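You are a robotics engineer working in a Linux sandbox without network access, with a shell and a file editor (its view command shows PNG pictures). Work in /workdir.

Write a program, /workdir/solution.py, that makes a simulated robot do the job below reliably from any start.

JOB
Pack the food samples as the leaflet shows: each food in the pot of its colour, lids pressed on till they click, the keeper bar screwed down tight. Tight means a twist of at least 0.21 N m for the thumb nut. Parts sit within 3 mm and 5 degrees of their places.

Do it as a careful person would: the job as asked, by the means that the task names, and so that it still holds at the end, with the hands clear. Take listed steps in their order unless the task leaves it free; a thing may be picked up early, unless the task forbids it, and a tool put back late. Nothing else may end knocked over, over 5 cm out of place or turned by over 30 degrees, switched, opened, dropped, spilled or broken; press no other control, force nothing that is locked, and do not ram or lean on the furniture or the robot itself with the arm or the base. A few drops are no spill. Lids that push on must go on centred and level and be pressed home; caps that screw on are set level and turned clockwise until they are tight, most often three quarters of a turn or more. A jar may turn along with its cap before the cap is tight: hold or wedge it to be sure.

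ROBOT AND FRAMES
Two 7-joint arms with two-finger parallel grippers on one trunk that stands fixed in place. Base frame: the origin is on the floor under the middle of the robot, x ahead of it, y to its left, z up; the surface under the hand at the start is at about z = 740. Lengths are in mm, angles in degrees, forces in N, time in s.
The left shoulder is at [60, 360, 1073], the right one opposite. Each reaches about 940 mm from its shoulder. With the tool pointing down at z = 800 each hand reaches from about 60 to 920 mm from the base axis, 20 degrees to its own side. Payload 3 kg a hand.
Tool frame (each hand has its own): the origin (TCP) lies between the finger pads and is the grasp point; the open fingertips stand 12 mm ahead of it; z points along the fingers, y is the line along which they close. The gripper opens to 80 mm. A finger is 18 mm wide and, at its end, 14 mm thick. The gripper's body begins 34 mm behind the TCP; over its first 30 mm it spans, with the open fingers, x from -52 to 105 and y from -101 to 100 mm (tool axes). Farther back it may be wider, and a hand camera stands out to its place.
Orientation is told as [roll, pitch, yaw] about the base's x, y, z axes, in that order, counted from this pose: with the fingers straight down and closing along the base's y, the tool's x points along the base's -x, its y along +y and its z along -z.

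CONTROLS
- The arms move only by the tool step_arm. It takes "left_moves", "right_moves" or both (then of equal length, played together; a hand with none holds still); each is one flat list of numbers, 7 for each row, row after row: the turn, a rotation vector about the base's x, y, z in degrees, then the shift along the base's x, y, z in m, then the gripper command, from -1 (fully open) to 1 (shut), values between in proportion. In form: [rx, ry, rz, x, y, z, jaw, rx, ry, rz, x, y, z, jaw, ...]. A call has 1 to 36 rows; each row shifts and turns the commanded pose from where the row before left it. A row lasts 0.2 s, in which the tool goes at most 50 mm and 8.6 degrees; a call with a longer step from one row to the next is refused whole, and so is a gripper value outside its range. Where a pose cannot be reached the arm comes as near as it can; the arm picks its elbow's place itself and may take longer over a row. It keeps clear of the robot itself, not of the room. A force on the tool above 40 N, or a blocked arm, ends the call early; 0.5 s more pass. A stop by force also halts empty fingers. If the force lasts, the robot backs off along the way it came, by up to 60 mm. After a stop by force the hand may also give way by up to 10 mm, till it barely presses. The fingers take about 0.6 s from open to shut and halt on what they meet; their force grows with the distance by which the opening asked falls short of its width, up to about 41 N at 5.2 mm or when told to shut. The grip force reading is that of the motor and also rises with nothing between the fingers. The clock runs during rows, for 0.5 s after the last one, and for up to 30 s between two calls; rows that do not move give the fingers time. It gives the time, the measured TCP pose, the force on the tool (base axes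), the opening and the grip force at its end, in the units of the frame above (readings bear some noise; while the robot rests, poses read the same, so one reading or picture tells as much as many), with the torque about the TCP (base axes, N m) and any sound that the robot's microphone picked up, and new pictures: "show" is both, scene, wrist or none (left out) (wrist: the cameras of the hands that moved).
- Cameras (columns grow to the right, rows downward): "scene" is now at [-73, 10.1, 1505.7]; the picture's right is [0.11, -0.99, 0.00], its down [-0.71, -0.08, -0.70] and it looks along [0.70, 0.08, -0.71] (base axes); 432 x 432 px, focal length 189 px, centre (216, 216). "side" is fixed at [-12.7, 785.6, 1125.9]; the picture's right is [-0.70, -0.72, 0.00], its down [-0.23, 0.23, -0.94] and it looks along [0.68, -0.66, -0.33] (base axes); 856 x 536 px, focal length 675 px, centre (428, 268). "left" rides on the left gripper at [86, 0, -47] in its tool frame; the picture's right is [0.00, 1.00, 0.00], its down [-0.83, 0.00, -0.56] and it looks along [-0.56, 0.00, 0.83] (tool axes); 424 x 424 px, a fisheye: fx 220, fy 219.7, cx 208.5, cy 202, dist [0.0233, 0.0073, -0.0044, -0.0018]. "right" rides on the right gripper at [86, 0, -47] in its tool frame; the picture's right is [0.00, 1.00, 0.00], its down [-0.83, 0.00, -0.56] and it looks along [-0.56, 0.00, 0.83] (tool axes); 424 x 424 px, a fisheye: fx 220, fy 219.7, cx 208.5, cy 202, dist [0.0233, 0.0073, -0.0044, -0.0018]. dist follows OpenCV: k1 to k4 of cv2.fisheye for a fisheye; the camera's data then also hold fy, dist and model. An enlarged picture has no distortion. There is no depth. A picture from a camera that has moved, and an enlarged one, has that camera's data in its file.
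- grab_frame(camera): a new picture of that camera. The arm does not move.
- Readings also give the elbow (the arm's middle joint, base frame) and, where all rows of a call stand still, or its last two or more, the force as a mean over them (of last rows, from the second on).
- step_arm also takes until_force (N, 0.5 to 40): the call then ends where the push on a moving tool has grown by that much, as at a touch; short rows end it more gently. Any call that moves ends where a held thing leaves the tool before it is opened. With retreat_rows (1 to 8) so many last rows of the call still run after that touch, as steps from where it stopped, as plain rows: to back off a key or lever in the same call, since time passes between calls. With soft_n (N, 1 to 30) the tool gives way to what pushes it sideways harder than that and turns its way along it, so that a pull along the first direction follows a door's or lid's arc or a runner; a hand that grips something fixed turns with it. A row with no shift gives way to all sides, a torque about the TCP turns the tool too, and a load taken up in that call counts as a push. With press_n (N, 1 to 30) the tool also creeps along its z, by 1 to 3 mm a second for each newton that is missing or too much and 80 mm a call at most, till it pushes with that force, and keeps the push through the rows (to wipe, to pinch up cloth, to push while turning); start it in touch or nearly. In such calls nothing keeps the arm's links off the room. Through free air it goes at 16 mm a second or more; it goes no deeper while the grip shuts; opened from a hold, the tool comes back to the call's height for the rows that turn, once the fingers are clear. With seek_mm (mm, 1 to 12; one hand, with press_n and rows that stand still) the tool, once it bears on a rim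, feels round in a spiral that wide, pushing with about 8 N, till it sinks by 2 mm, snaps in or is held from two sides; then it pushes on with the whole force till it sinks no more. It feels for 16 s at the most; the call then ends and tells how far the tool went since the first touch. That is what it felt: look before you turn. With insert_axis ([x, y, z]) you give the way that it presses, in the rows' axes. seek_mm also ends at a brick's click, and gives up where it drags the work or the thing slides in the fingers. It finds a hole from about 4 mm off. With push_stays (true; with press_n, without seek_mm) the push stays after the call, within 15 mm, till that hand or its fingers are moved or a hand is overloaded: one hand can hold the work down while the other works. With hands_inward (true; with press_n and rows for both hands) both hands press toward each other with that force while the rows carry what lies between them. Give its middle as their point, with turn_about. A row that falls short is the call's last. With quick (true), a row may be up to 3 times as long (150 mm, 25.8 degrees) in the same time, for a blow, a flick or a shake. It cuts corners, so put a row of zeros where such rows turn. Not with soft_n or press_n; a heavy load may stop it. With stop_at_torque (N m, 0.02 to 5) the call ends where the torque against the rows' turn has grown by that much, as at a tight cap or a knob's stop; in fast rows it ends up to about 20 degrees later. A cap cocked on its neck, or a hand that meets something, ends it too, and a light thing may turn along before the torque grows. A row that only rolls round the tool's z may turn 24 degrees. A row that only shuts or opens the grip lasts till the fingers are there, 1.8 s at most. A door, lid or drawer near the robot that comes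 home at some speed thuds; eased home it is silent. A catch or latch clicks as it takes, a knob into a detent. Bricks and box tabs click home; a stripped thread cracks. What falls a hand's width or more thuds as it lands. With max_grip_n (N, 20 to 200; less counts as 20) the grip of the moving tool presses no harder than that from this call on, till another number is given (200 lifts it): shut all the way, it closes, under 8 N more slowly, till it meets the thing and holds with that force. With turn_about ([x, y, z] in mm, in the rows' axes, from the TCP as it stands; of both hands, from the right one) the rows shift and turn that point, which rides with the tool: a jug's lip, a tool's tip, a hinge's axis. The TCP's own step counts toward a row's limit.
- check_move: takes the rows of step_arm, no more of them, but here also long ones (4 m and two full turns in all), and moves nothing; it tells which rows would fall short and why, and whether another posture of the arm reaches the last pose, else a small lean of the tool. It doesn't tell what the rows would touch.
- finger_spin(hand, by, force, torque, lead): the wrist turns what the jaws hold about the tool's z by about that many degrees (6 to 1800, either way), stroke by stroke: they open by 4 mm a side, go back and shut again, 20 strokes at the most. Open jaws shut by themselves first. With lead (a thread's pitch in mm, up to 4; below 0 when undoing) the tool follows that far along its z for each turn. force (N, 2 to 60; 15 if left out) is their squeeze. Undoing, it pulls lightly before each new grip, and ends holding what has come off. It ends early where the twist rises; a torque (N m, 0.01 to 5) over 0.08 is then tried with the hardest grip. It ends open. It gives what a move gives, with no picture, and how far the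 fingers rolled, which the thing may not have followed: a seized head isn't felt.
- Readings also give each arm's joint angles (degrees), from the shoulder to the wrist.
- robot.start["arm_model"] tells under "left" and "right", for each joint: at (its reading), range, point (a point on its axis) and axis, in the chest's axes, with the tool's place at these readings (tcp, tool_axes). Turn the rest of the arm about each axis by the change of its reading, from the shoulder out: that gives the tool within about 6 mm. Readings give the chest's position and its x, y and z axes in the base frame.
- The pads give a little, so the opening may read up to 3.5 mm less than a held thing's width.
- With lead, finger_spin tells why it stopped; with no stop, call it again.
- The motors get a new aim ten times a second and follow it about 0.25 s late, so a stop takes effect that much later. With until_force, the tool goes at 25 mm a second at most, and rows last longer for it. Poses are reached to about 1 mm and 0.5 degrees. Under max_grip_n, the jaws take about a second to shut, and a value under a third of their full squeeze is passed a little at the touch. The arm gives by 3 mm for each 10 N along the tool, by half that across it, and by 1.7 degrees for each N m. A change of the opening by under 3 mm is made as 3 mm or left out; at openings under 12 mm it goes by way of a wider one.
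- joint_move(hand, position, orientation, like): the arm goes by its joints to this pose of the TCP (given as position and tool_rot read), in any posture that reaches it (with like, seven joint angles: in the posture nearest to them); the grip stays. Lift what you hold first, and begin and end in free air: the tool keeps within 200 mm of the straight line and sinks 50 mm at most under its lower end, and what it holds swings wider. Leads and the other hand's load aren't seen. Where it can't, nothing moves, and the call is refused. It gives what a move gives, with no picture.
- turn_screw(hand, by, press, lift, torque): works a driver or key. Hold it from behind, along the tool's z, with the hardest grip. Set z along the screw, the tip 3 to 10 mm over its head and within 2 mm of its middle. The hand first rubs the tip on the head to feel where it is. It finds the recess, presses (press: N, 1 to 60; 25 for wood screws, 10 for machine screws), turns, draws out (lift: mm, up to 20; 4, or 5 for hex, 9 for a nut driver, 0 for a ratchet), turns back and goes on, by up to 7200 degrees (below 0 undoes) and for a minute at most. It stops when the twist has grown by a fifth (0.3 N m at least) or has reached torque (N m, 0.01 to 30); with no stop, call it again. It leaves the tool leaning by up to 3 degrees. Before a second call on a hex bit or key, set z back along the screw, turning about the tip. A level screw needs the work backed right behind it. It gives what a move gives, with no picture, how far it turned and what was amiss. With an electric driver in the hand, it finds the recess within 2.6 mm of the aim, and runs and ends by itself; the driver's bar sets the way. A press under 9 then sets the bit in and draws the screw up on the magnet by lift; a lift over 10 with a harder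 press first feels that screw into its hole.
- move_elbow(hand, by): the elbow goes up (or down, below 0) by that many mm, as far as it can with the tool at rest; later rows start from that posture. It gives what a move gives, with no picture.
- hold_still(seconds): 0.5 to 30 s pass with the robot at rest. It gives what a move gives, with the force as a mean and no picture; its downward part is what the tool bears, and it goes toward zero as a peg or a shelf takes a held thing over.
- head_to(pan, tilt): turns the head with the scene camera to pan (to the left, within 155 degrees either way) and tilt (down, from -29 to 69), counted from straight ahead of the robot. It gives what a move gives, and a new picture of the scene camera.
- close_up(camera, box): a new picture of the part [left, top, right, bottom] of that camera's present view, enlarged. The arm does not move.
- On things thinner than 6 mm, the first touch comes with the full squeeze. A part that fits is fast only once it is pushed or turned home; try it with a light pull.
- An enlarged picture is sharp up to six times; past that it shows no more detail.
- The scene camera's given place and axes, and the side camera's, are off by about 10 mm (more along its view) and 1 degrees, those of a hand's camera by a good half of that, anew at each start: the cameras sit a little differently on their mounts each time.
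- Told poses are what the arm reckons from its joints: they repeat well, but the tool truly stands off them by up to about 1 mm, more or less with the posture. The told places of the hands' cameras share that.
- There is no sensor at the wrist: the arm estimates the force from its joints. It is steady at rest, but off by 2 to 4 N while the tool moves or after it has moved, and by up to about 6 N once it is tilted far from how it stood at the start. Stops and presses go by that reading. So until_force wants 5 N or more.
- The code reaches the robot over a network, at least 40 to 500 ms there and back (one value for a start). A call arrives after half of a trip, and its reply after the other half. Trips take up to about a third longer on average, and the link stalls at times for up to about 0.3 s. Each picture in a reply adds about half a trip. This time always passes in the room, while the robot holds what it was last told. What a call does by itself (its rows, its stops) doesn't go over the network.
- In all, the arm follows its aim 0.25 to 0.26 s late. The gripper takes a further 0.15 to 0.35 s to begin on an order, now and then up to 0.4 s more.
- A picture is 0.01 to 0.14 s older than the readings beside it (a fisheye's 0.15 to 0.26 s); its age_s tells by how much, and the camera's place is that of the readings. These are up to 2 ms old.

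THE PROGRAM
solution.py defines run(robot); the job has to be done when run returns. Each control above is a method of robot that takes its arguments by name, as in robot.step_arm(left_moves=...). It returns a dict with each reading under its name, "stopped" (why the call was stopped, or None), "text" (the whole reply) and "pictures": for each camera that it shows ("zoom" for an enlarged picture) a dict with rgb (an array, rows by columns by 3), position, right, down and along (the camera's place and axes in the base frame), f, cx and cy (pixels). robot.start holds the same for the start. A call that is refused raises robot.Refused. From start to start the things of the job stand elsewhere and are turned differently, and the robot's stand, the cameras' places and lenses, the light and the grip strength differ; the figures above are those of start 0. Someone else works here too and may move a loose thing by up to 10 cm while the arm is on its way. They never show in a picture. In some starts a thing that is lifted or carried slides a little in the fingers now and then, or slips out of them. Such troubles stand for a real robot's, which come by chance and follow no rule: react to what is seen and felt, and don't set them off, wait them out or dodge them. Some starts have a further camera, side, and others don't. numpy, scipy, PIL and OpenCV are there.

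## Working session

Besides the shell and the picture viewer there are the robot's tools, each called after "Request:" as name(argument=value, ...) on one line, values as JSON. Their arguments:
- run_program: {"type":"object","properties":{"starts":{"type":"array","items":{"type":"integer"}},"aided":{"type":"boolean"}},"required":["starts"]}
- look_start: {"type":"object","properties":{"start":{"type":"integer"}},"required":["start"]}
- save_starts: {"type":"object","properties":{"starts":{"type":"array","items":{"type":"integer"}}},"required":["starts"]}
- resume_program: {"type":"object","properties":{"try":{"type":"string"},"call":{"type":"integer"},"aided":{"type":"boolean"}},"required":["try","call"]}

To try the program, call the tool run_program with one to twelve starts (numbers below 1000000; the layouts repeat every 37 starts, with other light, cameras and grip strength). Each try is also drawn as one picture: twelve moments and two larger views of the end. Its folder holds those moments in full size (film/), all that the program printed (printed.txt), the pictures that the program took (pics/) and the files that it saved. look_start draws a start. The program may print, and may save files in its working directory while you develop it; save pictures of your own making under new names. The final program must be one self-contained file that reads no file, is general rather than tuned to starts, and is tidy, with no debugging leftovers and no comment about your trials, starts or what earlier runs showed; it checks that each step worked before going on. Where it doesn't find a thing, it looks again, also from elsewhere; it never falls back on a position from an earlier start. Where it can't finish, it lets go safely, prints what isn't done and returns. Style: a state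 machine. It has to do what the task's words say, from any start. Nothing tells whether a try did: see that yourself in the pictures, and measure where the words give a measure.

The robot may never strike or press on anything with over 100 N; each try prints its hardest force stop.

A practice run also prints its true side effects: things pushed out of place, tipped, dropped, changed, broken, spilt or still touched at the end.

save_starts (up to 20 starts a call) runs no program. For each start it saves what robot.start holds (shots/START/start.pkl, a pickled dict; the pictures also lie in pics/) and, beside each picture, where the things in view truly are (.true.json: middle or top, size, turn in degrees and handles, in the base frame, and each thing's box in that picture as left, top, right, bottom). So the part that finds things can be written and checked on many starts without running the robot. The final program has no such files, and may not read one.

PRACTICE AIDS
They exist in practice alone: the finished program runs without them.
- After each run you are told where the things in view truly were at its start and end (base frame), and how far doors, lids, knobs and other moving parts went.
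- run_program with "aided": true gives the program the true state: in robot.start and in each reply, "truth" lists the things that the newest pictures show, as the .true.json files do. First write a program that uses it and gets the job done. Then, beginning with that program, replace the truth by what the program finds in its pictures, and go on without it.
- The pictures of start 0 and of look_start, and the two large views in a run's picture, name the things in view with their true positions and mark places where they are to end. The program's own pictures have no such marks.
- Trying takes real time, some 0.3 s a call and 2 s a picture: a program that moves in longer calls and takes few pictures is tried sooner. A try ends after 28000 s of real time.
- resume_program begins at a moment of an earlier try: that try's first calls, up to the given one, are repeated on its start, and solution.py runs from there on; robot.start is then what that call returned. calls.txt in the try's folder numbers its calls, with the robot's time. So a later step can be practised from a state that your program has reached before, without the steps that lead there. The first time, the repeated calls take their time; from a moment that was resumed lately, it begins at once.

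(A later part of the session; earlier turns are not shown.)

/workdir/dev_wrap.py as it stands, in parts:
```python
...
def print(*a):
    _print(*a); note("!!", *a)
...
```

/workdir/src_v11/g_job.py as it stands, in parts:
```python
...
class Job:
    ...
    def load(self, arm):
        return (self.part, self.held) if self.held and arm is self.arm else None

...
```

View /workdir/v.png

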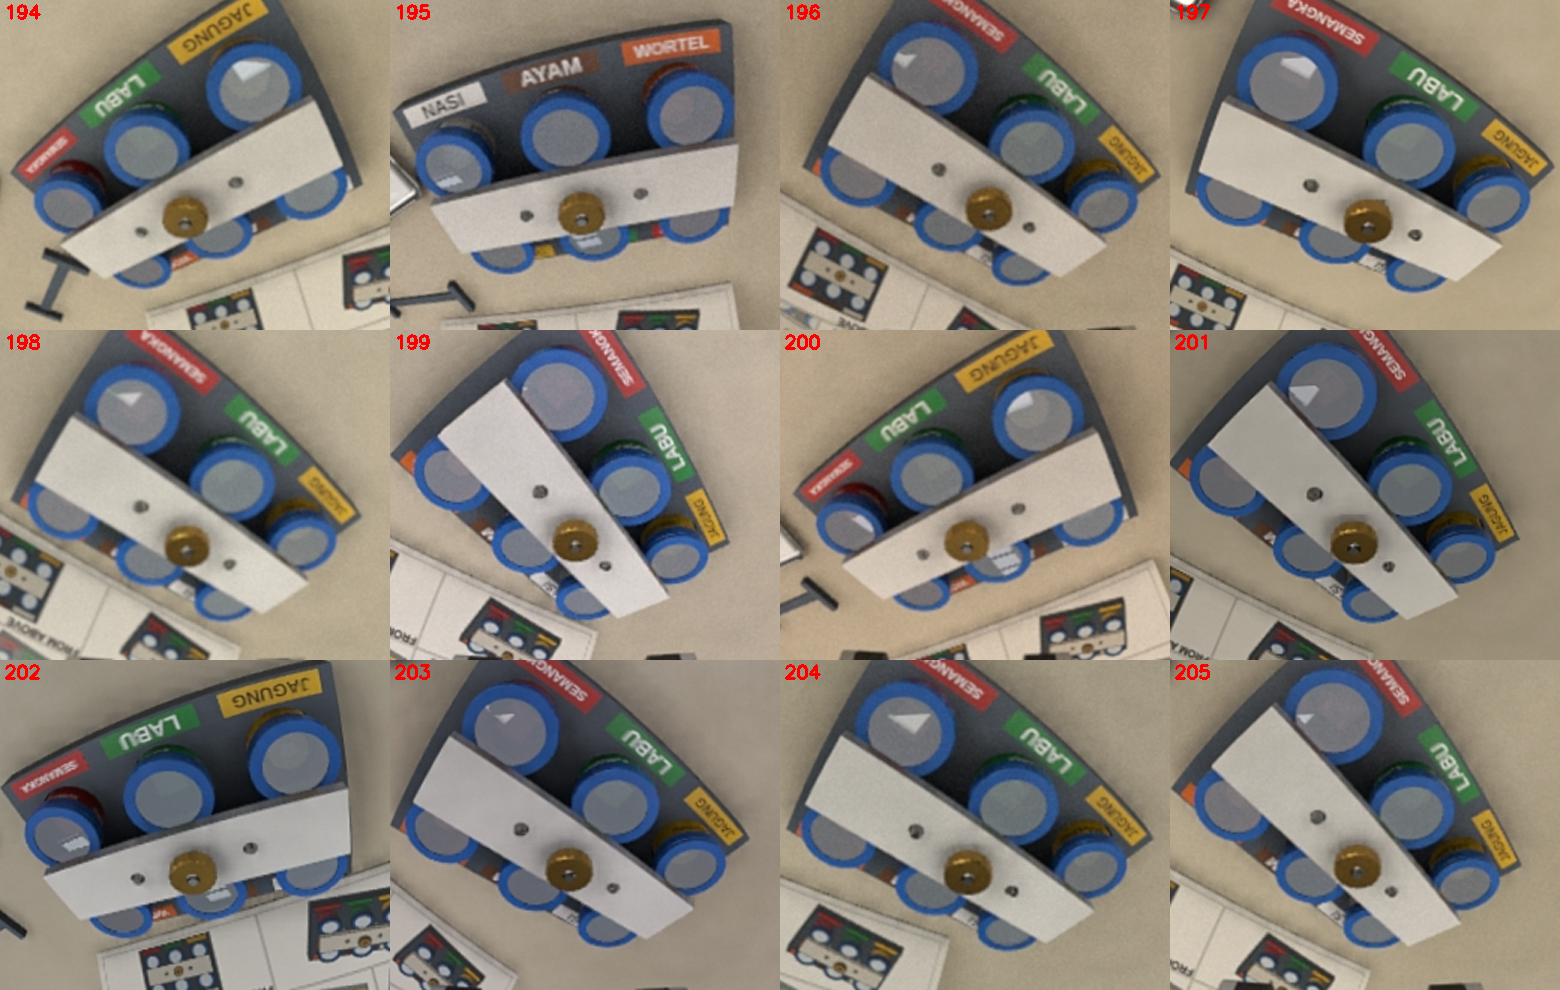

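```bash
cd /workdir && python3 build.py && cat dev_wrap.py build.py x6.py; ls shots | head -3; python3 - <<'E'
import json,glob
f=sorted(glob.glob('/workdir/shots/*/pics/*scene*.true.json')+glob.glob('/workdir/shots/*/*scene*.true.json'))[0]
d=json.load(open(f)); print(f); print(json.dumps(d)[:1500])
E
```

```text
# ======== development wrapper
import pickle, io, base64, time, traceback
np.set_printoptions(suppress=True, linewidth=220, precision=2)
_LOG, _SNAP, _CALLS = [], [], []
_SHAPES = {"POT": POT, "LID": LID, "NUT": NUT, "BAR": BAR, **{k: v[1] for k, v in FOODS.items()}}
def _fmt(v):
    if isinstance(v, Pose): return f"<{v.p.round(0)} y{v.yaw:.0f} l{v.lean:.0f}>"
    if isinstance(v, (float, np.floating)): return f"{v:.2f}"
    return str(v)
def note(*a): _LOG.append(f"   [{len(_CALLS)+_BASE[0]}] " + " ".join(map(_fmt, a)))
_BASE = [0]
_print = print
def print(*a):
    _print(*a); note("!!", *a)
class _Proxy:
    def __init__(s, r): s.r, s.start, s.Refused = r, r.start, r.Refused
    def __getattr__(s, n):
        def f(**k):
            rep = getattr(s.r, n)(**k)
            _CALLS.append((n, k, {a: ({c: {x: y for x, y in p.items() if x != "rgb"} for c, p in b.items()} if a == "pictures" else b) for a, b in rep.items()}))
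            extra = [l for l in rep["text"].splitlines() if "heard" in l or "reach" in l]
            if rep["stopped"] or extra: note("<<", n, rep["stopped"], *extra)
            return rep
        return f
class _P(pickle.Pickler):
    def persistent_id(s, o):
        if isinstance(o, _Proxy): return "robot"
        if isinstance(o, Shape): return next(k for k, v in _SHAPES.items() if v is o)  # forms only
        if isinstance(o, View): return "view"
        if isinstance(o, dict) and "text" in o and "stopped" in o or isinstance(o, dict) and "arm_model" in o: return "reply"
        if isinstance(o, type) and o.__name__ in ("Job","Arm","Bench","Planner","Part","Frame","Pose","Lens","Plan","Step","State","Fit") : return "cls " + o.__name__
def restore(blob, robot):
    class U(pickle.Unpickler):
        def persistent_load(s, k):
            if k.startswith("cls "): return globals()[k[4:]]
            return {"robot": robot, "view": None, "reply": robot.start, **_SHAPES}[k]
    job = U(io.BytesIO(blob)).load()
    for p in job.bench.parts:
        if "shape" in vars(p): p.form = vars(p).pop("shape"); p.colour = vars(p).pop("tint").replace("inside ", ""); p.pitch = 0
    if "stand" not in vars(job.bench): job.bench.stand = None; job.planner.failed = []
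    class R: start = {**_MODEL, **(robot.start or {})}; Refused = robot.Refused
    if robot.start:
        R.start["arm_model"] = _MODEL["arm_model"]
        fresh = Job(R)
        for new, old in [(fresh, job), (fresh.bench, job.bench), (fresh.planner, job.planner), *zip(fresh.arms, job.arms)]:
            for k, v in vars(new).items():
                if k not in vars(old) or k == "roll_range": setattr(old, k, v)
    if not vars(job.bench).get("spots") and "_SPOTS" in globals(): job.bench.spots = [(np.array(s[:3]), s[3]) for s in _SPOTS]
    if "shoulders" not in vars(job.bench): job.bench.shoulders = [a.shoulder for a in job.arms]
    return job
_enter = Job.enter
def _traced(self, state):
    b = io.BytesIO(); _P(b).dump(self); _SNAP.append((len(_CALLS) + _BASE[0], state.name, b.getvalue()))
    _LOG.append(f"[{len(_CALLS)+_BASE[0]}] {state.name} {tuple(self.todo[0]) if self.todo and state.name in ('CHOOSE',) else ''} t={_CALLS[-1][2]['time'] if _CALLS else 0:.0f}")
    return _enter(self, state)
Job.enter = _traced
RESUME = None
_MODEL = {'arm_model': {'left': {'at': [11.53, 13.68, 4.18, 106.82, -1.13, 59.46, 16.17], 'range': [[-164.0, 164.0], [-99.0, 99.0], [-164.0, 164.0], [6.0, 174.0], [-164.0, 164.0], [-33.0, 179.0], [-209.0, 119.0]], 'point': [[60.0, 360.0, 0.0], [60.0, 360.0, 0.0], [133.2, 345.1, 307.0], [210.3, 323.2, 287.6], [568.9, 220.9, 164.0], [568.9, 220.9, 164.0], [653.5, 196.3, 57.2]], 'axis': [[0.0, 0.0, -1.0], [0.1999, 0.9798, 0.0], [-0.2317, 0.0473, -0.9716], [0.2688, 0.963, -0.0173], [-0.8279, 0.2402, 0.5069], [0.2784, 0.9605, -0.0003], [-0.0012, 0.0006, 1.0]], 'slides': [False, False, False, False, False, False, False], 'tcp': [653.6, 196.3, -42.8], 'tool_axes': [[-1.0, 0.0, -0.0012], [0.0, 1.0, -0.0006], [0.0012, -0.0006, -1.0]]}, 'right': {'at':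 [-1.08, -8.04, 0.59, 129.79, 0.08, 58.26, -0.53], 'range': [[-164.0, 164.0], [-99.0, 99.0], [-164.0, 164.0], [6.0, 174.0], [-164.0, 164.0], [-33.0, 179.0], [-209.0, 119.0]], 'point': [[60.0, -360.0, 0.0], [60.0, -360.0, 0.0], [15.8, -359.2, 312.9], [97.5, -359.9, 324.4], [467.4, -363.3, 192.5], [467.4, -363.3, 192.5], [555.4, -364.2, 85.5]], 'axis': [[0.0, 0.0, 1.0], [0.0189, 0.9998, 0.0], [-0.1399, 0.0026, 0.9902], [0.0088, 1.0, -0.0014], [0.8503, -0.0082, -0.5262], [0.0095, 1.0, -0.0002], [-0.0001, -0.0002, -1.0]], 'slides': [False, False, False, False, False, False, False], 'tcp': [555.4, -364.2, -14.5], 'tool_axes': [[-1.0, 0.0003, 0.0001], [0.0003, 1.0, -0.0002], [-0.0001, -0.0002, -1.0]]}}}
def run(robot):
    robot = _Proxy(robot)
    try:
        if RESUME:
            _BASE[0] = RESUME[0]; job = restore(base64.b64decode(RESUME[2]), robot)
            globals().get("experiment", lambda j, s: j.run(s))(job, State[RESUME[1]])
        else: Job(robot).run()
    except Exception:
        _print(traceback.format_exc()[-700:]); _LOG.append(traceback.format_exc())
    finally:
        open("log.txt", "w").write("\n".join(_LOG) + "\n")
        pickle.dump((_CALLS, _SNAP, _BASE[0]), open("trace.pkl", "wb"))
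"""build.py [run call [state] [experiment.py]]"""
import sys,glob,pickle,base64
src=''.join(open(f).read() for f in sorted(glob.glob('/workdir/src/*.py')))+open('/workdir/dev_wrap.py').read()
a=sys.argv[1:]
if a:
    run=sorted(glob.glob(f'/workdir/runs/{a[0]}*'),key=len)[0]
    calls,snaps,base=pickle.load(open(run+'/trace.pkl','rb'))
    c=[s for s in snaps if s[0]==int(a[1]) and (len(a)<3 or a[2]=='-' or s[1]==a[2])][0]
    src+=f'\nRESUME=({c[0]},{c[1]!r},{base64.b64encode(c[2])!r})\n'
    if a[0].startswith('034'):
        from tr import *
        src=''.join(open(f).read() for f in sorted(glob.glob('/workdir/src/*.py')))+open('/workdir/dev_wrap.py').read()+f'\nRESUME=({c[0]},{c[1]!r},{base64.b64encode(c[2])!r})\n'
        src+='_SPOTS=%r\n'%[[float(x) for x in (*s,m)] for s,m in Trace(a[0]).spots()]
    if len(a)>3: src+=open(a[3]).read()
    print(run,c[:2])
open('/workdir/solution.py','w').write(src)
compile(src,'s','exec')
def experiment(j,s):
    Job.inspect=lambda self: State.DONE
    j.todo=j.todo[:1]; j.run(s)
0
1
10
/workdir/shots/0/pics/000_scene.true.json
{"time_s": 0.0, "things": [{"name": "sample carrier", "centre": [675.0, 7.0, 782.0], "size": [250.0, 188.0, 84.0], "yaw": -89.0, "tilt": 0, "foot_top_z": [740.0, 824.0], "box": [210, 203, 258, 233]}, {"name": "white sample pot", "centre": [735.0, 320.0, 762.0], "size": [50.0, 50.0, 45.0], "yaw": -91.0, "tilt": 0, "foot_top_z": [740.0, 785.0], "box": [177, 199, 186, 210]}, {"name": "rice ball", "centre": [517.0, -347.0, 756.0], "size": [30.0, 29.0, 25.0], "yaw": -81.0, "tilt": 0, "foot_top_z": [744.0, 769.0], "box": [302, 243, 309, 250]}, {"name": "brown sample pot", "centre": [652.0, 252.0, 762.0], "size": [50.0, 50.0, 45.0], "yaw": -66.0, "tilt": 0, "foot_top_z": [740.0, 785.0], "box": [185, 209, 194, 221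]}, {"name": "chicken bite", "centre": [592.0, -281.0, 755.0], "size": [31.0, 25.0, 23.0], "yaw": -67.0, "tilt": 0, "foot_top_z": [744.0, 767.0]}, {"name": "orange sample pot", "centre": [766.0, 449.0, 762.0], "size": [50.0, 50.0, 45.0], "yaw": -122.0, "tilt": 0, "foot_top_z": [740.0, 785.0], "box": [157, 194, 166, 204]}, {"name": "carrot round", "centre": [529.0, -203.0, 755.0], "size": [27.0, 27.0, 22.0], "yaw": -95.0, "tilt": 0, "foot_top_z": [744.0, 766.0], "box": [272, 239, 278, 245]}, {"name": "yellow sample pot", "centre": [750.0, 193.0, 762.0], "size": [50.0, 50.0, 45.0], "yaw": 139.0, "tilt": 0, "foot_top_z": [740.0, 785.0], "box": [199, 199, 207, 210]}, {"name": "small corn round", "centre": [523.0, -275.0, 754.0], "size": [31.0, 29.0, 21.0], "yaw": -88.0, "tilt": 
```

Request:
run_program(starts=[198,199,204])

```text
start 198: the program ran to its end; ended at 1240 s after 630 calls; force stops 0; side effects: none; picture: runs/072_start198/film.png
truly, at the start (base frame, mm): sample carrier middle [566.0, 67.0, 782.0], turned -90.0 degrees; white sample pot middle [658.0, 527.0, 762.0], turned -127.0 degrees; rice ball middle [368.0, -297.0, 756.0], turned -75.0 degrees; brown sample pot middle [566.0, 540.0, 762.0], turned -88.0 degrees; chicken bite middle [436.0, -223.0, 755.0], turned -61.0 degrees; orange sample pot middle [727.0, 410.0, 762.0], turned -126.0 degrees; carrot round middle [365.0, -153.0, 755.0], turned -89.0 degrees; yellow sample pot middle [633.0, 298.0, 762.0], turned -176.0 degrees; small corn round middle [366.0, -225.0, 754.0], turned -82.0 degrees; green sample pot middle [455.0, 552.0, 762.0], turned 103.0 degrees; chayote cube middle [434.0, -151.0, 755.0], turned -68.0 degrees; red sample pot middle [639.0,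 409.0, 762.0], turned 172.0 degrees; watermelon cube middle [438.0, -295.0, 755.0], turned -54.0 degrees; keeper bar middle [622.0, -234.0, 757.0], turned -87.0 degrees; pot lid middle [396.0, 118.0, 747.0], turned -41.0 degrees; pot lid middle [383.0, 362.0, 747.0], turned -98.0 degrees
truly, at the end (base frame, mm): sample carrier middle [566.0, 67.0, 782.0], turned -90.0 degrees; white sample pot middle [611.0, 148.0, 770.0], turned -111.0 degrees; rice ball middle [607.0, 150.0, 764.0], turned -94.0 degrees; brown sample pot middle [612.0, 67.0, 769.0], turned -94.0 degrees; chicken bite middle [609.0, 68.0, 762.0], turned -98.0 degrees; orange sample pot middle [611.0, -14.0, 769.0], turned -124.0 degrees; carrot round middle [611.0, -10.0, 762.0], turned -86.0 degrees; yellow sample pot middle [519.0, 149.0, 770.0], turned -175.0 degrees; small corn round middle [519.0, 149.0, 762.0], turned -82.0 degrees; green sample pot middle [519.0, 67.0, 770.0], turned -56.0 degrees; chayote cube middle [517.0, 66.0, 762.0], turned 1.0 degrees; red sample pot middle [519.0, -16.0, 769.0], turned 169.0 degrees; watermelon cube middle [521.0, -15.0, 762.0], turned -93.0 degrees; keeper bar middle [566.0, 67.0, 801.0], turned -91.0 degrees; pot lid middle [610.0, -14.0, 790.0], turned -40.0 degrees; pot lid middle [519.0, 67.0, 790.0], turned -97.0 degrees
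the thumb nut is tight at 0.39 N m

start 199: the program ran to its end; ended at 1411 s after 656 calls; force stops 0; side effects: none; picture: runs/072_start199/film.png
truly, at the start (base frame, mm): sample carrier middle [610.0, 128.0, 782.0], turned -104.0 degrees; white sample pot middle [703.0, 374.0, 762.0], turned 29.0 degrees; rice ball middle [458.0, -274.0, 756.0], turned -69.0 degrees; brown sample pot middle [697.0, 513.0, 762.0], turned 130.0 degrees; chicken bite middle [519.0, -193.0, 755.0], turned -55.0 degrees; orange sample pot middle [791.0, 580.0, 762.0], turned 174.0 degrees; carrot round middle [441.0, -130.0, 755.0], turned -83.0 degrees; yellow sample pot middle [617.0, 335.0, 762.0], turned 4.0 degrees; small corn round middle [450.0, -202.0, 754.0], turned -76.0 degrees; green sample pot middle [608.0, 445.0, 762.0], turned -176.0 degrees; chayote cube middle [510.0, -122.0, 755.0], turned -62.0 degrees; red sample pot middle [525.0, 438.0, 762.0], turned 174.0 degrees; watermelon cube middle [528.0, -265.0, 755.0], turned -48.0 degrees; keeper bar middle [711.0, -152.0, 757.0], turned -89.0 degrees; pot lid middle [437.0, 629.0, 747.0], turned -23.0 degrees; pot lid middle [428.0, 366.0, 747.0], turned -105.0 degrees
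truly, at the end (base frame, mm): sample carrier middle [610.0, 129.0, 782.0], turned -105.0 degrees; white sample pot middle [674.0, 197.0, 770.0], turned 43.0 degrees; rice ball middle [671.0, 202.0, 764.0], turned -67.0 degrees; brown sample pot middle [654.0, 118.0, 769.0], turned 128.0 degrees; chicken bite middle [653.0, 118.0, 762.0], turned -110.0 degrees; orange sample pot middle [633.0, 38.0, 769.0], turned -175.0 degrees; carrot round middle [632.0, 39.0, 762.0], turned -93.0 degrees; yellow sample pot middle [587.0, 220.0, 770.0], turned -27.0 degrees; small corn round middle [587.0, 221.0, 762.0], turned -77.0 degrees; green sample pot middle [565.0, 140.0, 770.0], turned -175.0 degrees; chayote cube middle [567.0, 138.0, 762.0], turned -14.0 degrees; red sample pot middle [545.0, 61.0, 770.0], turned 143.0 degrees; watermelon cube middle [546.0, 61.0, 763.0], turned -15.0 degrees; keeper bar middle [609.0, 129.0, 801.0], turned 75.0 degrees; pot lid middle [587.0, 220.0, 790.0], turned -68.0 degrees; pot lid middle [546.0, 61.0, 790.0], turned -105.0 degrees
carry: the left hand has lost what it held
grasp: the right hand has lost what it held
carry: the right hand has lost what it held
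the thumb nut is tight at 0.34 N m

start 204: the program ran to its end; ended at 1219 s after 604 calls; force stops 0; side effects: none; picture: runs/072_start204/film.png
truly, at the start (base frame, mm): sample carrier middle [662.0, 136.0, 782.0], turned -89.0 degrees; white sample pot middle [680.0, 642.0, 762.0], turned 141.0 degrees; rice ball middle [499.0, -233.0, 756.0], turned -80.0 degrees; brown sample pot middle [808.0, 400.0, 762.0], turned 57.0 degrees; chicken bite middle [574.0, -165.0, 755.0], turned -66.0 degrees; orange sample pot middle [621.0, 532.0, 762.0], turned -41.0 degrees; carrot round middle [509.0, -89.0, 755.0], turned -94.0 degrees; yellow sample pot middle [727.0, 464.0, 762.0], turned -19.0 degrees; small corn round middle [504.0, -161.0, 754.0], turned -87.0 degrees; green sample pot middle [527.0, 632.0, 762.0], turned -63.0 degrees; chayote cube middle [579.0, -93.0, 755.0], turned -73.0 degrees; red sample pot middle [636.0, 434.0, 762.0], turned -78.0 degrees; watermelon cube middle [569.0, -237.0, 755.0], turned -59.0 degrees; keeper bar middle [721.0, -142.0, 757.0], turned -86.0 degrees; pot lid middle [484.0, 325.0, 747.0], turned 13.0 degrees; pot lid middle [702.0, 321.0, 747.0], turned 110.0 degrees
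truly, at the end (base frame, mm): sample carrier middle [662.0, 135.0, 782.0], turned -89.0 degrees; white sample pot middle [705.0, 217.0, 770.0], turned 142.0 degrees; rice ball middle [703.0, 220.0, 763.0], turned -88.0 degrees; brown sample pot middle [708.0, 136.0, 770.0], turned 52.0 degrees; chicken bite middle [707.0, 135.0, 763.0], turned -88.0 degrees; orange sample pot middle [708.0, 54.0, 770.0], turned -45.0 degrees; carrot round middle [707.0, 54.0, 762.0], turned -77.0 degrees; yellow sample pot middle [616.0, 215.0, 769.0], turned -33.0 degrees; small corn round middle [616.0, 214.0, 761.0], turned -91.0 degrees; green sample pot middle [616.0, 134.0, 769.0], turned -82.0 degrees; chayote cube middle [614.0, 134.0, 762.0], turned -90.0 degrees; red sample pot middle [617.0, 52.0, 769.0], turned -93.0 degrees; watermelon cube middle [616.0, 54.0, 762.0], turned -90.0 degrees; keeper bar middle [662.0, 134.0, 801.0], turned -90.0 degrees; pot lid middle [617.0, 52.0, 789.0], turned 14.0 degrees; pot lid middle [708.0, 136.0, 790.0], turned 151.0 degrees
grasp: something is in the way to the lid
the thumb nut is tight at 0.45 N m
```

```bash
cd /workdir && cp final_v2.py solution.py && cat > t75.py <<'E'
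import pickle,glob,sys,numpy as np
for d in sorted(glob.glob(f'runs/{sys.argv[1]}_*')):
    calls,snaps,base=pickle.load(open(d+'/trace.pkl','rb'))
    rows=[]
    for i,(n,k,r) in enumerate(calls):
        f=max(np.linalg.norm(r[s+'_wrist_force']) for s in ('left','right'))
        st=[s for m,s,_ in snaps if m<i+1+base][-1]
        rows.append((round(float(f),1),i+1+base,st))
    best={}
    for f,i,st in rows: best.setdefault(st,[]).append(f)
    print(d,{s:sorted(v)[::-1][:6] for s,v in best.items() if max(v)>14})
E
python3 t75.py 072; grep -n "press\|stroke\|twist\|spin" runs/072_start198/log.txt | cut -c1-200 | tail -42; grep -B12 -A14 "in the way" runs/072_start204/log.txt | cut -c1-200
```

```text
runs/072_start198 {'PRESS': [24.8, 23.0, 18.9, 17.5, 17.3, 17.1], 'TIGHTEN': [14.8, 14.3, 13.7, 13.6, 13.6, 13.5]}
runs/072_start199 {'PRESS': [22.7, 20.1, 19.1, 18.7, 17.3, 17.0], 'TIGHTEN': [14.8, 13.7, 13.7, 13.4, 13.3, 13.1]}
runs/072_start204 {'PRESS': [20.2, 18.4, 17.7, 17.0, 16.4, 14.9], 'TIGHTEN': [14.6, 14.2, 14.0, 13.9, 13.9, 13.8]}
291:   [341] press 1.00 [-0.5 -1.1  9.8] 
292:   [342] press 0.90 [-1.2 -1.1 11.9] 
293:   [343] press 0.90 [-2.6 -0.3 16. ] 
294:   [344] press 0.80 [-4.3  0.3 18.4] 
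295:   [345] press 0.60 [-6.1  1.4 22.1] 
297:   [346] press -0.30 [-7.8  2.1 23.4] heard: snap
319:   [370] press 0.80 [-1.6 -3.  10.6] 
320:   [371] press 0.70 [-2.3 -2.5 12.8] 
321:   [372] press 0.60 [-4.1 -1.9 16.7] 
323:   [373] press -0.20 [-3.2 -1.7 16.3] heard: snap
345:   [398] press 1.10 [-0.2 -1.1  8.2] 
346:   [399] press 1.00 [-1.4 -0.4 12.1] 
347:   [400] press 1.00 [-1.6 -0.1 14.1] 
349:   [401] press -0.31 [-2.5  0.3 16. ] heard: snap
372:   [427] press 1.21 [ 0.4 -0.1  4. ] 
373:   [428] press 1.21 [ 1.3 -0.2  5.7] 
374:   [429] press 1.12 [0.8 0.4 9.2] 
375:   [430] press 1.02 [ 0.3 -0.1 11.3] 
376:   [431] press 0.83 [-0.6 -1.4 15.1] 
377:   [432] press 0.63 [-0.4 -2.  16.3] 
379:   [433] press -0.76 [ 0.1 -3.7 16.7] heard: snap
403:   [458] press 0.90 [-0.8 -0.1  5.9] 
404:   [459] press 0.89 [ 0.1 -0.3  7.1] 
405:   [460] press 0.70 [-1.1  1.1 12. ] 
406:   [461] press 0.69 [-1.3  0.1 14.4] 
408:   [462] press -0.21 [-2.8  0.5 17.3] heard: snap
453:   [514] spin 720.00 6 [567.3  67.5 830.1] 44.70
454:   [515] spin 670.00 8 [567.2  66.5 827.9] 44.80
455:   [516] << finger_spin the twist at the wrist rose to the torque asked for
456:   [516] spin 687.00 6 [567.4  67.5 825.7] 44.70
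458:   [533] stroke 189.40 [0.11 0.04 0.12 0.05 0.19 0.26 0.23 0.26 0.14 0.17] 0.60 9.00 0 0
460:   [536] twist 0.21 False False
461:   [551] stroke 164.60 [ 0.1   0.04  0.15  0.09  0.04  0.01  0.08  0.05 -0.03  0.05] 1.40 8.80 0 0
463:   [554] twist 0.13 False False
464:   [569] stroke 139.70 [-0.09  0.12  0.17  0.18  0.17  0.27  0.15  0.19  0.1   0.06] 1.10 9.10 0 0
466:   [572] twist 0.25 False False
467:   [587] stroke 115.00 [0.2  0.15 0.2  0.31 0.15 0.19 0.23 0.14 0.32 0.25] 0.10 8.40 0 0
469:   [590] twist 0.27 False False
470:   [605] stroke 89.70 [0.22 0.15 0.23 0.23 0.21 0.27 0.3  0.22 0.35 0.37] 0.50 8.70 0 0
472:   [608] twist 0.33 False False
477:   [621] stroke 64.90 [0.37 0.26 0.47 0.32 0.35 0.28 0.24 0.2  0.2  0.26] 2.30 5.90 7 5
480:   [624] twist 0.39 True False
[421] CHECK  t=739
   [422] carrier 4 [0.39 0.19 0.  ] 0.10 0.79 545
   [422] check lid [ 0.82 -1.06  0.  ] 0.94
[422] CHOOSE ('lid', 'yellow') t=740
[422] APPROACH  t=740
   [422] plan lid 0 left 0.62 <[472. 466. 755.] y-15 l0> <[615. 217. 798.] y-29 l0> None
   [424] score 1.00
   [424] sight lid [471.81 465.36 740.  ] [-0.07 -0.31  0.  ] -0.00 True
[424] GRASP  t=746
   [426] support 0.93 96
   [426] sight lid [471.87 465.55 740.  ] [0.07 0.19 0.  ] -0.00 True
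   [428] << step_arm stopped in row 5 (left hand): the force on the tool changed by as much as was asked; the commanded pose now lies on the row's line, as far along as the tool got
   [428] !! grasp: something is in the way to the lid
[428] RECOVER  t=753
[431] CHOOSE ('lid', 'yellow') t=757
[431] APPROACH  t=757
   [431] plan lid 0 left 0.89 <[472. 466. 755.] y15 l0> <[615. 217. 798.] y-29 l0> None
   [433] score 1.00
   [433] sight lid [508.18 529.4  740.  ] [-0.  0.  0.] -0.00 True
[433] APPROACH  t=761
   [433] plan lid 0 left 0.64 <[508. 529. 755.] y15 l0> <[615. 217. 798.] y-29 l0> None
   [435] score 1.00
   [435] sight lid [507.78 529.42 740.  ] [-0. -0.  0.] -0.00 True
[435] GRASP  t=766
   [437] support 0.91 96
   [437] sight lid [507.92 529.48 740.  ] [0.14 0.06 0.  ] -0.00 True
   [440] gripped 55.60 57.08 42.10 [-0.12  0.82  0.1 ]
```

```bash
cd /workdir && python3 - <<'E'
for s in (198,199):
    L=[l.split() for l in open(f'runs/071_start{s}/calls.txt')]
    t=[float(l[1]) for l in L]
    k=[i for i,l in enumerate(L) if l[3]=='finger_spin'][0]
    print(s,' '.join(f"{L[i][0]}:{t[i]-t[i-1]:.1f}{'' if L[i][3]=='step_arm' else L[i][3][0]}" for i in range(k-3,len(L))))
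E
grep -l "above 40\|over 40\|40 N" runs/*/log.txt | head; grep -h "<< " runs/0[4-7]*/log.txt | sed 's/.*<< //; s/row [0-9]*/row N/; s/(left hand)\|(right hand)//' | cut -c1-110 | sort | uniq -c | sort -rn | grep -v heard | head -12
```

```text
198 508:1.7 509:0.9 510:1.9 511:56.1f 512:60.7f 513:58.9f 514:7.5 515:1.1 516:0.9 517:0.9 518:1.7 519:1.1 520:0.9 521:0.9 522:0.9 523:0.8 524:0.9 525:0.9 526:1.0 527:0.9 528:0.9 529:0.8 530:2.0 531:1.0 532:1.1 533:1.1 534:0.8 535:0.9 536:1.3 537:1.1 538:1.0 539:0.9 540:0.9 541:0.8 542:0.9 543:0.9 544:0.9 545:0.9 546:0.9 547:0.8 548:2.2 549:0.8 550:1.1 551:1.1 552:1.8 553:1.1 554:0.9 555:0.9 556:0.9 557:0.8 558:0.9 559:0.9 560:0.9 561:0.9 562:0.9 563:0.9 564:1.7 565:0.9 566:1.1 567:1.0 568:0.9 569:1.8 570:1.1 571:0.9 572:0.8 573:1.1 574:0.9 575:0.9 576:0.9 577:0.9 578:0.9 579:0.8 580:0.9 581:2.1 582:0.9 583:1.1 584:1.1 585:1.8 586:1.0 587:0.9 588:1.0 589:0.9 590:0.9 591:0.8 592:0.9 593:0.9 594:0.9 595:0.9 596:0.8 597:1.5 598:0.9 599:1.1 600:1.5 601:1.4 602:3.7h 603:2.5 604:1.1 605:4.7
199 606:1.8 607:0.9 608:1.8 609:59.6f 610:60.9f 611:60.0f 612:7.4 613:0.9 614:1.0 615:0.9 616:1.0 617:1.8 618:1.2 619:1.0 620:0.9 621:1.0 622:0.9 623:1.0 624:0.9 625:1.0 626:0.9 627:1.0 628:0.9 629:1.8 630:1.0 631:1.1 632:1.2 633:1.0 634:0.9 635:1.9 636:1.2 637:0.9 638:1.0 639:0.9 640:1.0 641:0.9 642:1.0 643:0.9 644:1.0 645:0.9 646:1.0 647:1.6 648:0.9 649:1.2 650:1.1 651:1.0 652:0.9 653:1.9 654:1.1 655:1.0 656:1.0 657:0.9 658:1.0 659:0.9 660:1.0 661:0.9 662:1.0 663:0.9 664:1.0 665:1.7 666:1.0 667:1.2 668:1.2 669:1.3 670:1.2 671:0.9 672:1.0 673:0.9 674:1.0 675:0.9 676:1.1 677:0.9 678:1.0 679:0.9 680:1.2 681:1.8 682:1.0 683:1.2 684:1.2 685:0.9 686:1.0 687:1.9 688:1.1 689:1.0 690:0.9 691:1.0 692:0.9 693:1.0 694:0.9 695:1.0 696:0.9 697:1.0 698:0.9 699:1.8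 700:1.0 701:1.1 702:1.6 703:1.6 704:3.7h 705:2.4 706:1.1 707:4.9
runs/034_start48/log.txt
    492 step_arm stopped in row N : the force on the tool changed by as much as was asked; the commanded pose now lies
    183 move_elbow None left hand out of reach, approached as far as the arm can: row N
    109 move_elbow None right hand out of reach, approached as far as the arm can: row N
     50 finger_spin the twist at the wrist rose to the torque asked for
     17 step_arm stopped in row N : the held thing left the tool; the commanded pose is now the measured one
```

```bash
cd /workdir && grep -B6 -A4 "above 40\|over 40\|40 N" runs/034_start48/log.txt | cut -c1-220 | head -30; cat > solution.py <<'E'
def run(robot):
    print(robot.start["stopped"], robot.start["left_wrist_force"], robot.start["right_wrist_force"], [l for l in robot.start["text"].splitlines() if "heard" in l])
E
```

```text
   [619] << step_arm None heard: pop
   [620] << step_arm None heard: snap, snap
   [628] << step_arm None heard: pop, pop
   [629] stroke 137.90 117.40 [0.07 0.24 0.23 0.26 0.15 0.32 0.34 0.5 ] 0.59 22.60 [605.9 141.1 817.9] 12 10
   [630] carrier 4 [0.04 0.15 0.  ] 0.25 0.69 322
   [633] << step_arm None heard: snap, snap
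   [634] << step_arm stopped in row 1 (right hand): the force on the tool passed its limit at 40 N (the readings are from after the stop); the commanded pose is now the measured one heard: pop, pop
   [635] << step_arm None heard: snap, snap
   [636] << step_arm None heard: pop, pop
   [641] << step_arm None heard: snap, snap
   [642] << step_arm None heard: pop, pop
```

Request:
resume_program(try="runs/071_start198", call=596)

```text
start 198: the program ran to its end; ended at 1189 s after 0 calls; force stops 1, the hardest at 40 N; side effects: keep nut is still touched; picture: runs/073_start198/film.png
truly, at the start (base frame, mm): sample carrier middle [566.0, 67.0, 782.0], turned -90.0 degrees; white sample pot middle [658.0, 527.0, 762.0], turned -127.0 degrees; rice ball middle [368.0, -297.0, 756.0], turned -75.0 degrees; brown sample pot middle [566.0, 540.0, 762.0], turned -88.0 degrees; chicken bite middle [436.0, -223.0, 755.0], turned -61.0 degrees; orange sample pot middle [727.0, 410.0, 762.0], turned -126.0 degrees; carrot round middle [365.0, -153.0, 755.0], turned -89.0 degrees; yellow sample pot middle [633.0, 298.0, 762.0], turned -176.0 degrees; small corn round middle [366.0, -225.0, 754.0], turned -82.0 degrees; green sample pot middle [455.0, 552.0, 762.0], turned 103.0 degrees; chayote cube middle [434.0, -151.0, 755.0], turned -68.0 degrees; red sample pot middle [639.0, 409.0, 762.0], turned 172.0 degrees; watermelon cube middle [438.0, -295.0, 755.0], turned -54.0 degrees; keeper bar middle [622.0, -234.0, 757.0], turned -87.0 degrees; pot lid middle [396.0, 118.0, 747.0], turned -41.0 degrees; pot lid middle [383.0, 362.0, 747.0], turned -98.0 degrees
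truly, at the end (base frame, mm): sample carrier middle [566.0, 66.0, 782.0], turned -90.0 degrees; white sample pot middle [610.0, 149.0, 769.0], turned -111.0 degrees; rice ball middle [606.0, 152.0, 763.0], turned -95.0 degrees; brown sample pot middle [612.0, 66.0, 770.0], turned -92.0 degrees; chicken bite middle [611.0, 64.0, 763.0], turned -87.0 degrees; orange sample pot middle [611.0, -15.0, 770.0], turned -125.0 degrees; carrot round middle [612.0, -15.0, 762.0], turned -89.0 degrees; yellow sample pot middle [520.0, 148.0, 769.0], turned -173.0 degrees; small corn round middle [519.0, 147.0, 761.0], turned -79.0 degrees; green sample pot middle [519.0, 66.0, 769.0], turned -56.0 degrees; chayote cube middle [519.0, 61.0, 762.0], turned -6.0 degrees; red sample pot middle [520.0, -15.0, 769.0], turned 170.0 degrees; watermelon cube middle [522.0, -14.0, 762.0], turned -93.0 degrees; keeper bar middle [565.0, 67.0, 801.0], turned -90.0 degrees; pot lid middle [611.0, -15.0, 790.0], turned -36.0 degrees; pot lid middle [519.0, 66.0, 790.0], turned -96.0 degrees
None [-1.2, -1.5, 0.2] [1.0, -1.6, 4.8] []
```

```bash
cd /workdir && cp solution.py probe.py && cp final_v2.py solution.py
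```

```text
(no output)
```

```bash
cd /workdir && cp probe.py solution.py
```

```text
(no output)
```

Request:
resume_program(try="runs/071_start198", call=584)

```text
start 198: the program ran to its end; ended at 1177 s after 0 calls; force stops 1, the hardest at 40 N; side effects: none; picture: runs/074_start198/film.png
truly, at the start (base frame, mm): sample carrier middle [566.0, 67.0, 782.0], turned -90.0 degrees; white sample pot middle [658.0, 527.0, 762.0], turned -127.0 degrees; rice ball middle [368.0, -297.0, 756.0], turned -75.0 degrees; brown sample pot middle [566.0, 540.0, 762.0], turned -88.0 degrees; chicken bite middle [436.0, -223.0, 755.0], turned -61.0 degrees; orange sample pot middle [727.0, 410.0, 762.0], turned -126.0 degrees; carrot round middle [365.0, -153.0, 755.0], turned -89.0 degrees; yellow sample pot middle [633.0, 298.0, 762.0], turned -176.0 degrees; small corn round middle [366.0, -225.0, 754.0], turned -82.0 degrees; green sample pot middle [455.0, 552.0, 762.0], turned 103.0 degrees; chayote cube middle [434.0, -151.0, 755.0], turned -68.0 degrees; red sample pot middle [639.0, 409.0, 762.0], turned 172.0 degrees; watermelon cube middle [438.0, -295.0, 755.0], turned -54.0 degrees; keeper bar middle [622.0, -234.0, 757.0], turned -87.0 degrees; pot lid middle [396.0, 118.0, 747.0], turned -41.0 degrees; pot lid middle [383.0, 362.0, 747.0], turned -98.0 degrees
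truly, at the end (base frame, mm): sample carrier middle [566.0, 66.0, 782.0], turned -90.0 degrees; white sample pot middle [611.0, 149.0, 770.0], turned -111.0 degrees; rice ball middle [607.0, 153.0, 764.0], turned -95.0 degrees; brown sample pot middle [612.0, 66.0, 770.0], turned -92.0 degrees; chicken bite middle [612.0, 65.0, 763.0], turned -87.0 degrees; orange sample pot middle [612.0, -15.0, 770.0], turned -125.0 degrees; carrot round middle [612.0, -15.0, 762.0], turned -88.0 degrees; yellow sample pot middle [521.0, 148.0, 770.0], turned -173.0 degrees; small corn round middle [520.0, 147.0, 762.0], turned -79.0 degrees; green sample pot middle [519.0, 67.0, 770.0], turned -56.0 degrees; chayote cube middle [519.0, 62.0, 762.0], turned -6.0 degrees; red sample pot middle [520.0, -15.0, 769.0], turned 170.0 degrees; watermelon cube middle [522.0, -13.0, 762.0], turned -92.0 degrees; keeper bar middle [565.0, 67.0, 801.0], turned -90.0 degrees; pot lid middle [611.0, -15.0, 790.0], turned -36.0 degrees; pot lid middle [520.0, 67.0, 790.0], turned -96.0 degrees
None [-1.2, -1.2, 0.1] [1.9, -2.0, -0.6] []
```

Request:
resume_program(try="runs/071_start199", call=686)

```text
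start 199: the program ran to its end; ended at 1460 s after 0 calls; force stops 1, the hardest at 40 N; side effects: none; picture: runs/075_start199/film.png
truly, at the start (base frame, mm): sample carrier middle [610.0, 128.0, 782.0], turned -104.0 degrees; white sample pot middle [703.0, 374.0, 762.0], turned 29.0 degrees; rice ball middle [458.0, -274.0, 756.0], turned -69.0 degrees; brown sample pot middle [697.0, 513.0, 762.0], turned 130.0 degrees; chicken bite middle [519.0, -193.0, 755.0], turned -55.0 degrees; orange sample pot middle [791.0, 580.0, 762.0], turned 174.0 degrees; carrot round middle [441.0, -130.0, 755.0], turned -83.0 degrees; yellow sample pot middle [617.0, 335.0, 762.0], turned 4.0 degrees; small corn round middle [450.0, -202.0, 754.0], turned -76.0 degrees; green sample pot middle [608.0, 445.0, 762.0], turned -176.0 degrees; chayote cube middle [510.0, -122.0, 755.0], turned -62.0 degrees; red sample pot middle [525.0, 438.0, 762.0], turned 174.0 degrees; watermelon cube middle [528.0, -265.0, 755.0], turned -48.0 degrees; keeper bar middle [711.0, -152.0, 757.0], turned -89.0 degrees; pot lid middle [437.0, 629.0, 747.0], turned -23.0 degrees; pot lid middle [428.0, 366.0, 747.0], turned -105.0 degrees
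truly, at the end (base frame, mm): sample carrier middle [612.0, 127.0, 782.0], turned -105.0 degrees; white sample pot middle [677.0, 195.0, 769.0], turned 45.0 degrees; rice ball middle [674.0, 197.0, 763.0], turned -58.0 degrees; brown sample pot middle [657.0, 115.0, 769.0], turned 126.0 degrees; chicken bite middle [659.0, 114.0, 762.0], turned -109.0 degrees; orange sample pot middle [636.0, 36.0, 769.0], turned 165.0 degrees; carrot round middle [636.0, 36.0, 762.0], turned -93.0 degrees; yellow sample pot middle [589.0, 217.0, 769.0], turned -10.0 degrees; small corn round middle [589.0, 219.0, 761.0], turned -81.0 degrees; green sample pot middle [568.0, 139.0, 769.0], turned 176.0 degrees; chayote cube middle [567.0, 138.0, 762.0], turned -14.0 degrees; red sample pot middle [548.0, 60.0, 769.0], turned 144.0 degrees; watermelon cube middle [548.0, 60.0, 762.0], turned -15.0 degrees; keeper bar middle [612.0, 128.0, 801.0], turned -106.0 degrees; pot lid middle [589.0, 217.0, 790.0], turned -59.0 degrees; pot lid middle [548.0, 59.0, 789.0], turned -105.0 degrees
None [0.7, -0.1, 1.2] [1.1, 0.1, 1.0] []
```

```bash
cd /workdir && cp final_v2.py solution.py
```

```text
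(no output)
```

```bash
cd /workdir && python3 - <<'E'
for s,a,b in ((198,325,512),(199,395,610)):
    L=[l.split() for l in open(f'runs/071_start{s}/calls.txt')]
    t=[float(l[1]) for l in L]
    print(s,' '.join(f"{'['+L[i][0]+']' if (i+1)%10==0 else ''}{t[i]-t[i-1]:.1f}{'' if L[i][3]=='step_arm' else L[i][3][0]}" for i in range(a,b)))
E
cp probe.py solution.py
```

```text
198 1.1 2.5 0.9 0.9 [330]0.8 1.7 0.9 1.7 1.1 1.0 1.1 1.1 1.1 1.1 [340]1.0 1.3 2.0 1.6 1.5 1.1 4.9 1.1 4.2 1.0 [350]1.3 1.6 2.0 1.1 1.4 1.5 1.9 1.1 2.7 1.1 [360]1.7 0.9 1.4 1.1 1.1 1.1 1.0 1.1 1.7 1.3 [370]1.5 1.1 5.4 1.1 4.3 1.1 1.0 1.7 1.9 1.1 [380]1.4 1.6 3.0 1.1 2.7 0.9 0.9 0.9 1.7 0.9 [390]1.8 1.1 1.1 1.1 1.0 1.1 1.1 1.1 2.0 1.3 [400]1.4 1.1 7.0 6.0 1.0 4.1 1.1 1.2 1.7 1.8 [410]1.1 1.4 1.5 2.5 1.1 2.6 0.9 0.9 0.9 2.1 [420]1.5 0.8 1.5 1.1 1.1 1.1 1.1 1.0 1.1 1.1 [430]1.1 2.1 1.5 1.5 1.0 7.9 1.6m 2.2 1.1 4.3 [440]1.1 1.2 1.6 2.0 1.1 1.6 1.5 2.7 1.1 2.7 [450]1.0 0.9 0.9 1.7 0.9 1.7 1.1 1.1 1.0 1.1 [460]1.1 1.1 1.7 1.3 1.6 1.1 3.9 3.5 1.0 4.3 [470]1.0 1.3 1.7 1.7 1.1 1.5 1.4 2.7 1.1 1.3 [480]1.0 0.9 0.9 1.7 1.1 1.8 1.1 2.0 1.6 1.2 [490]1.5 1.1 2.6 1.1 3.9 1.1 1.0 1.7 1.7 1.1 [500]1.7 1.4 1.9 1.1 1.4 1.1 0.8 0.9 1.7 0.9 [510]1.9 56.1f 60.7f
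199 1.2 1.1 2.1 1.4 [400]1.5 1.2 4.4 1.2 4.2 1.2 1.1 1.8 2.0 1.2 [410]1.8 1.5 2.4 1.1 2.8 1.0 1.7 1.0 1.5 1.2 [420]1.2 1.1 1.1 1.2 1.8 1.3 1.6 1.1 5.5 1.2 [430]4.3 1.2 1.3 1.7 1.9 1.1 1.8 1.5 2.8 1.1 [440]2.8 1.2 0.9 1.8 0.9 1.6 1.1 1.2 1.1 1.2 [450]1.2 1.7 1.4 1.5 1.2 6.9 1.2 4.2 1.2 1.3 [460]1.8 2.0 1.2 1.5 1.6 3.3 1.2 2.7 1.2 0.9 [470]1.0 1.8 0.9 2.0 1.1 1.2 1.1 1.2 1.2 1.1 [480]2.1 1.4 1.5 1.2 6.0 1.2 4.3 1.1 1.3 1.8 [490]1.9 1.1 1.8 1.5 2.8 1.7h 1.4 1.3 1.6 1.8 [500]1.1 2.5 1.2 3.7 1.1 5.3 1.1 2.5 1.2 3.7 [510]1.2 5.3 1.2 4.4 1.2 1.3 1.8 1.8 1.2 1.5 [520]1.6 2.0 1.1 2.6 0.9 1.0 0.9 1.8 1.0 1.9 [530]1.2 1.1 1.2 1.1 1.2 1.1 1.2 2.1 1.6 1.5 [540]1.2 4.5 1.8m 3.7 1.2 4.5 1.1 1.4 1.7 1.9 [550]1.1 1.8 1.5 2.8 1.1 15.8 1.2 2.1 1.2 0.9 [560]1.0 1.0 1.9 1.0 0.9 1.0 0.9 1.9 0.9 1.1 [570]1.7 1.2 0.9 1.0 1.6 0.9 1.0 1.9 0.9 1.0 [580]1.0 0.9 1.8 1.6 1.3 1.8 1.7 1.6 1.6 1.1 [590]2.8 1.2 4.0 1.2 1.3 1.8 1.5 1.2 1.7 1.6 [600]2.2 1.1 1.4 1.2 0.9 1.0 1.8 0.9 1.8 59.6f [610]60.9f
```

Request:
resume_program(try="runs/071_start198", call=510)

```text
start 198: the program ran to its end; ended at 921 s after 0 calls; force stops 1, the hardest at 40 N; side effects: keep nut is still touched; picture: runs/076_start198/film.png
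truly, at the start (base frame, mm): sample carrier middle [566.0, 67.0, 782.0], turned -90.0 degrees; white sample pot middle [658.0, 527.0, 762.0], turned -127.0 degrees; rice ball middle [368.0, -297.0, 756.0], turned -75.0 degrees; brown sample pot middle [566.0, 540.0, 762.0], turned -88.0 degrees; chicken bite middle [436.0, -223.0, 755.0], turned -61.0 degrees; orange sample pot middle [727.0, 410.0, 762.0], turned -126.0 degrees; carrot round middle [365.0, -153.0, 755.0], turned -89.0 degrees; yellow sample pot middle [633.0, 298.0, 762.0], turned -176.0 degrees; small corn round middle [366.0, -225.0, 754.0], turned -82.0 degrees; green sample pot middle [455.0, 552.0, 762.0], turned 103.0 degrees; chayote cube middle [434.0, -151.0, 755.0], turned -68.0 degrees; red sample pot middle [639.0, 409.0, 762.0], turned 172.0 degrees; watermelon cube middle [438.0, -295.0, 755.0], turned -54.0 degrees; keeper bar middle [622.0, -234.0, 757.0], turned -87.0 degrees; pot lid middle [396.0, 118.0, 747.0], turned -41.0 degrees; pot lid middle [383.0, 362.0, 747.0], turned -98.0 degrees
truly, at the end (base frame, mm): sample carrier middle [566.0, 67.0, 782.0], turned -90.0 degrees; white sample pot middle [611.0, 150.0, 769.0], turned -110.0 degrees; rice ball middle [606.0, 154.0, 763.0], turned -94.0 degrees; brown sample pot middle [613.0, 67.0, 769.0], turned -91.0 degrees; chicken bite middle [612.0, 65.0, 762.0], turned -86.0 degrees; orange sample pot middle [613.0, -14.0, 769.0], turned -124.0 degrees; carrot round middle [614.0, -14.0, 762.0], turned -87.0 degrees; yellow sample pot middle [521.0, 148.0, 769.0], turned -173.0 degrees; small corn round middle [520.0, 147.0, 761.0], turned -79.0 degrees; green sample pot middle [519.0, 67.0, 769.0], turned -55.0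 degrees; chayote cube middle [519.0, 62.0, 762.0], turned -6.0 degrees; red sample pot middle [520.0, -15.0, 769.0], turned 170.0 degrees; watermelon cube middle [522.0, -13.0, 762.0], turned -92.0 degrees; keeper bar middle [565.0, 67.0, 801.0], turned -89.0 degrees; pot lid middle [613.0, -14.0, 790.0], turned -35.0 degrees; pot lid middle [519.0, 67.0, 790.0], turned -95.0 degrees
stopped in row 5 (right hand): the force on the tool changed by as much as was asked; the commanded pose now lies on the row's line, as far along as the tool got [-1.4, -0.9, -0.3] [1.8, -0.5, -0.5] []
```

```bash
cd /workdir && cp final_v2.py solution.py
```

```text
(no output)
```

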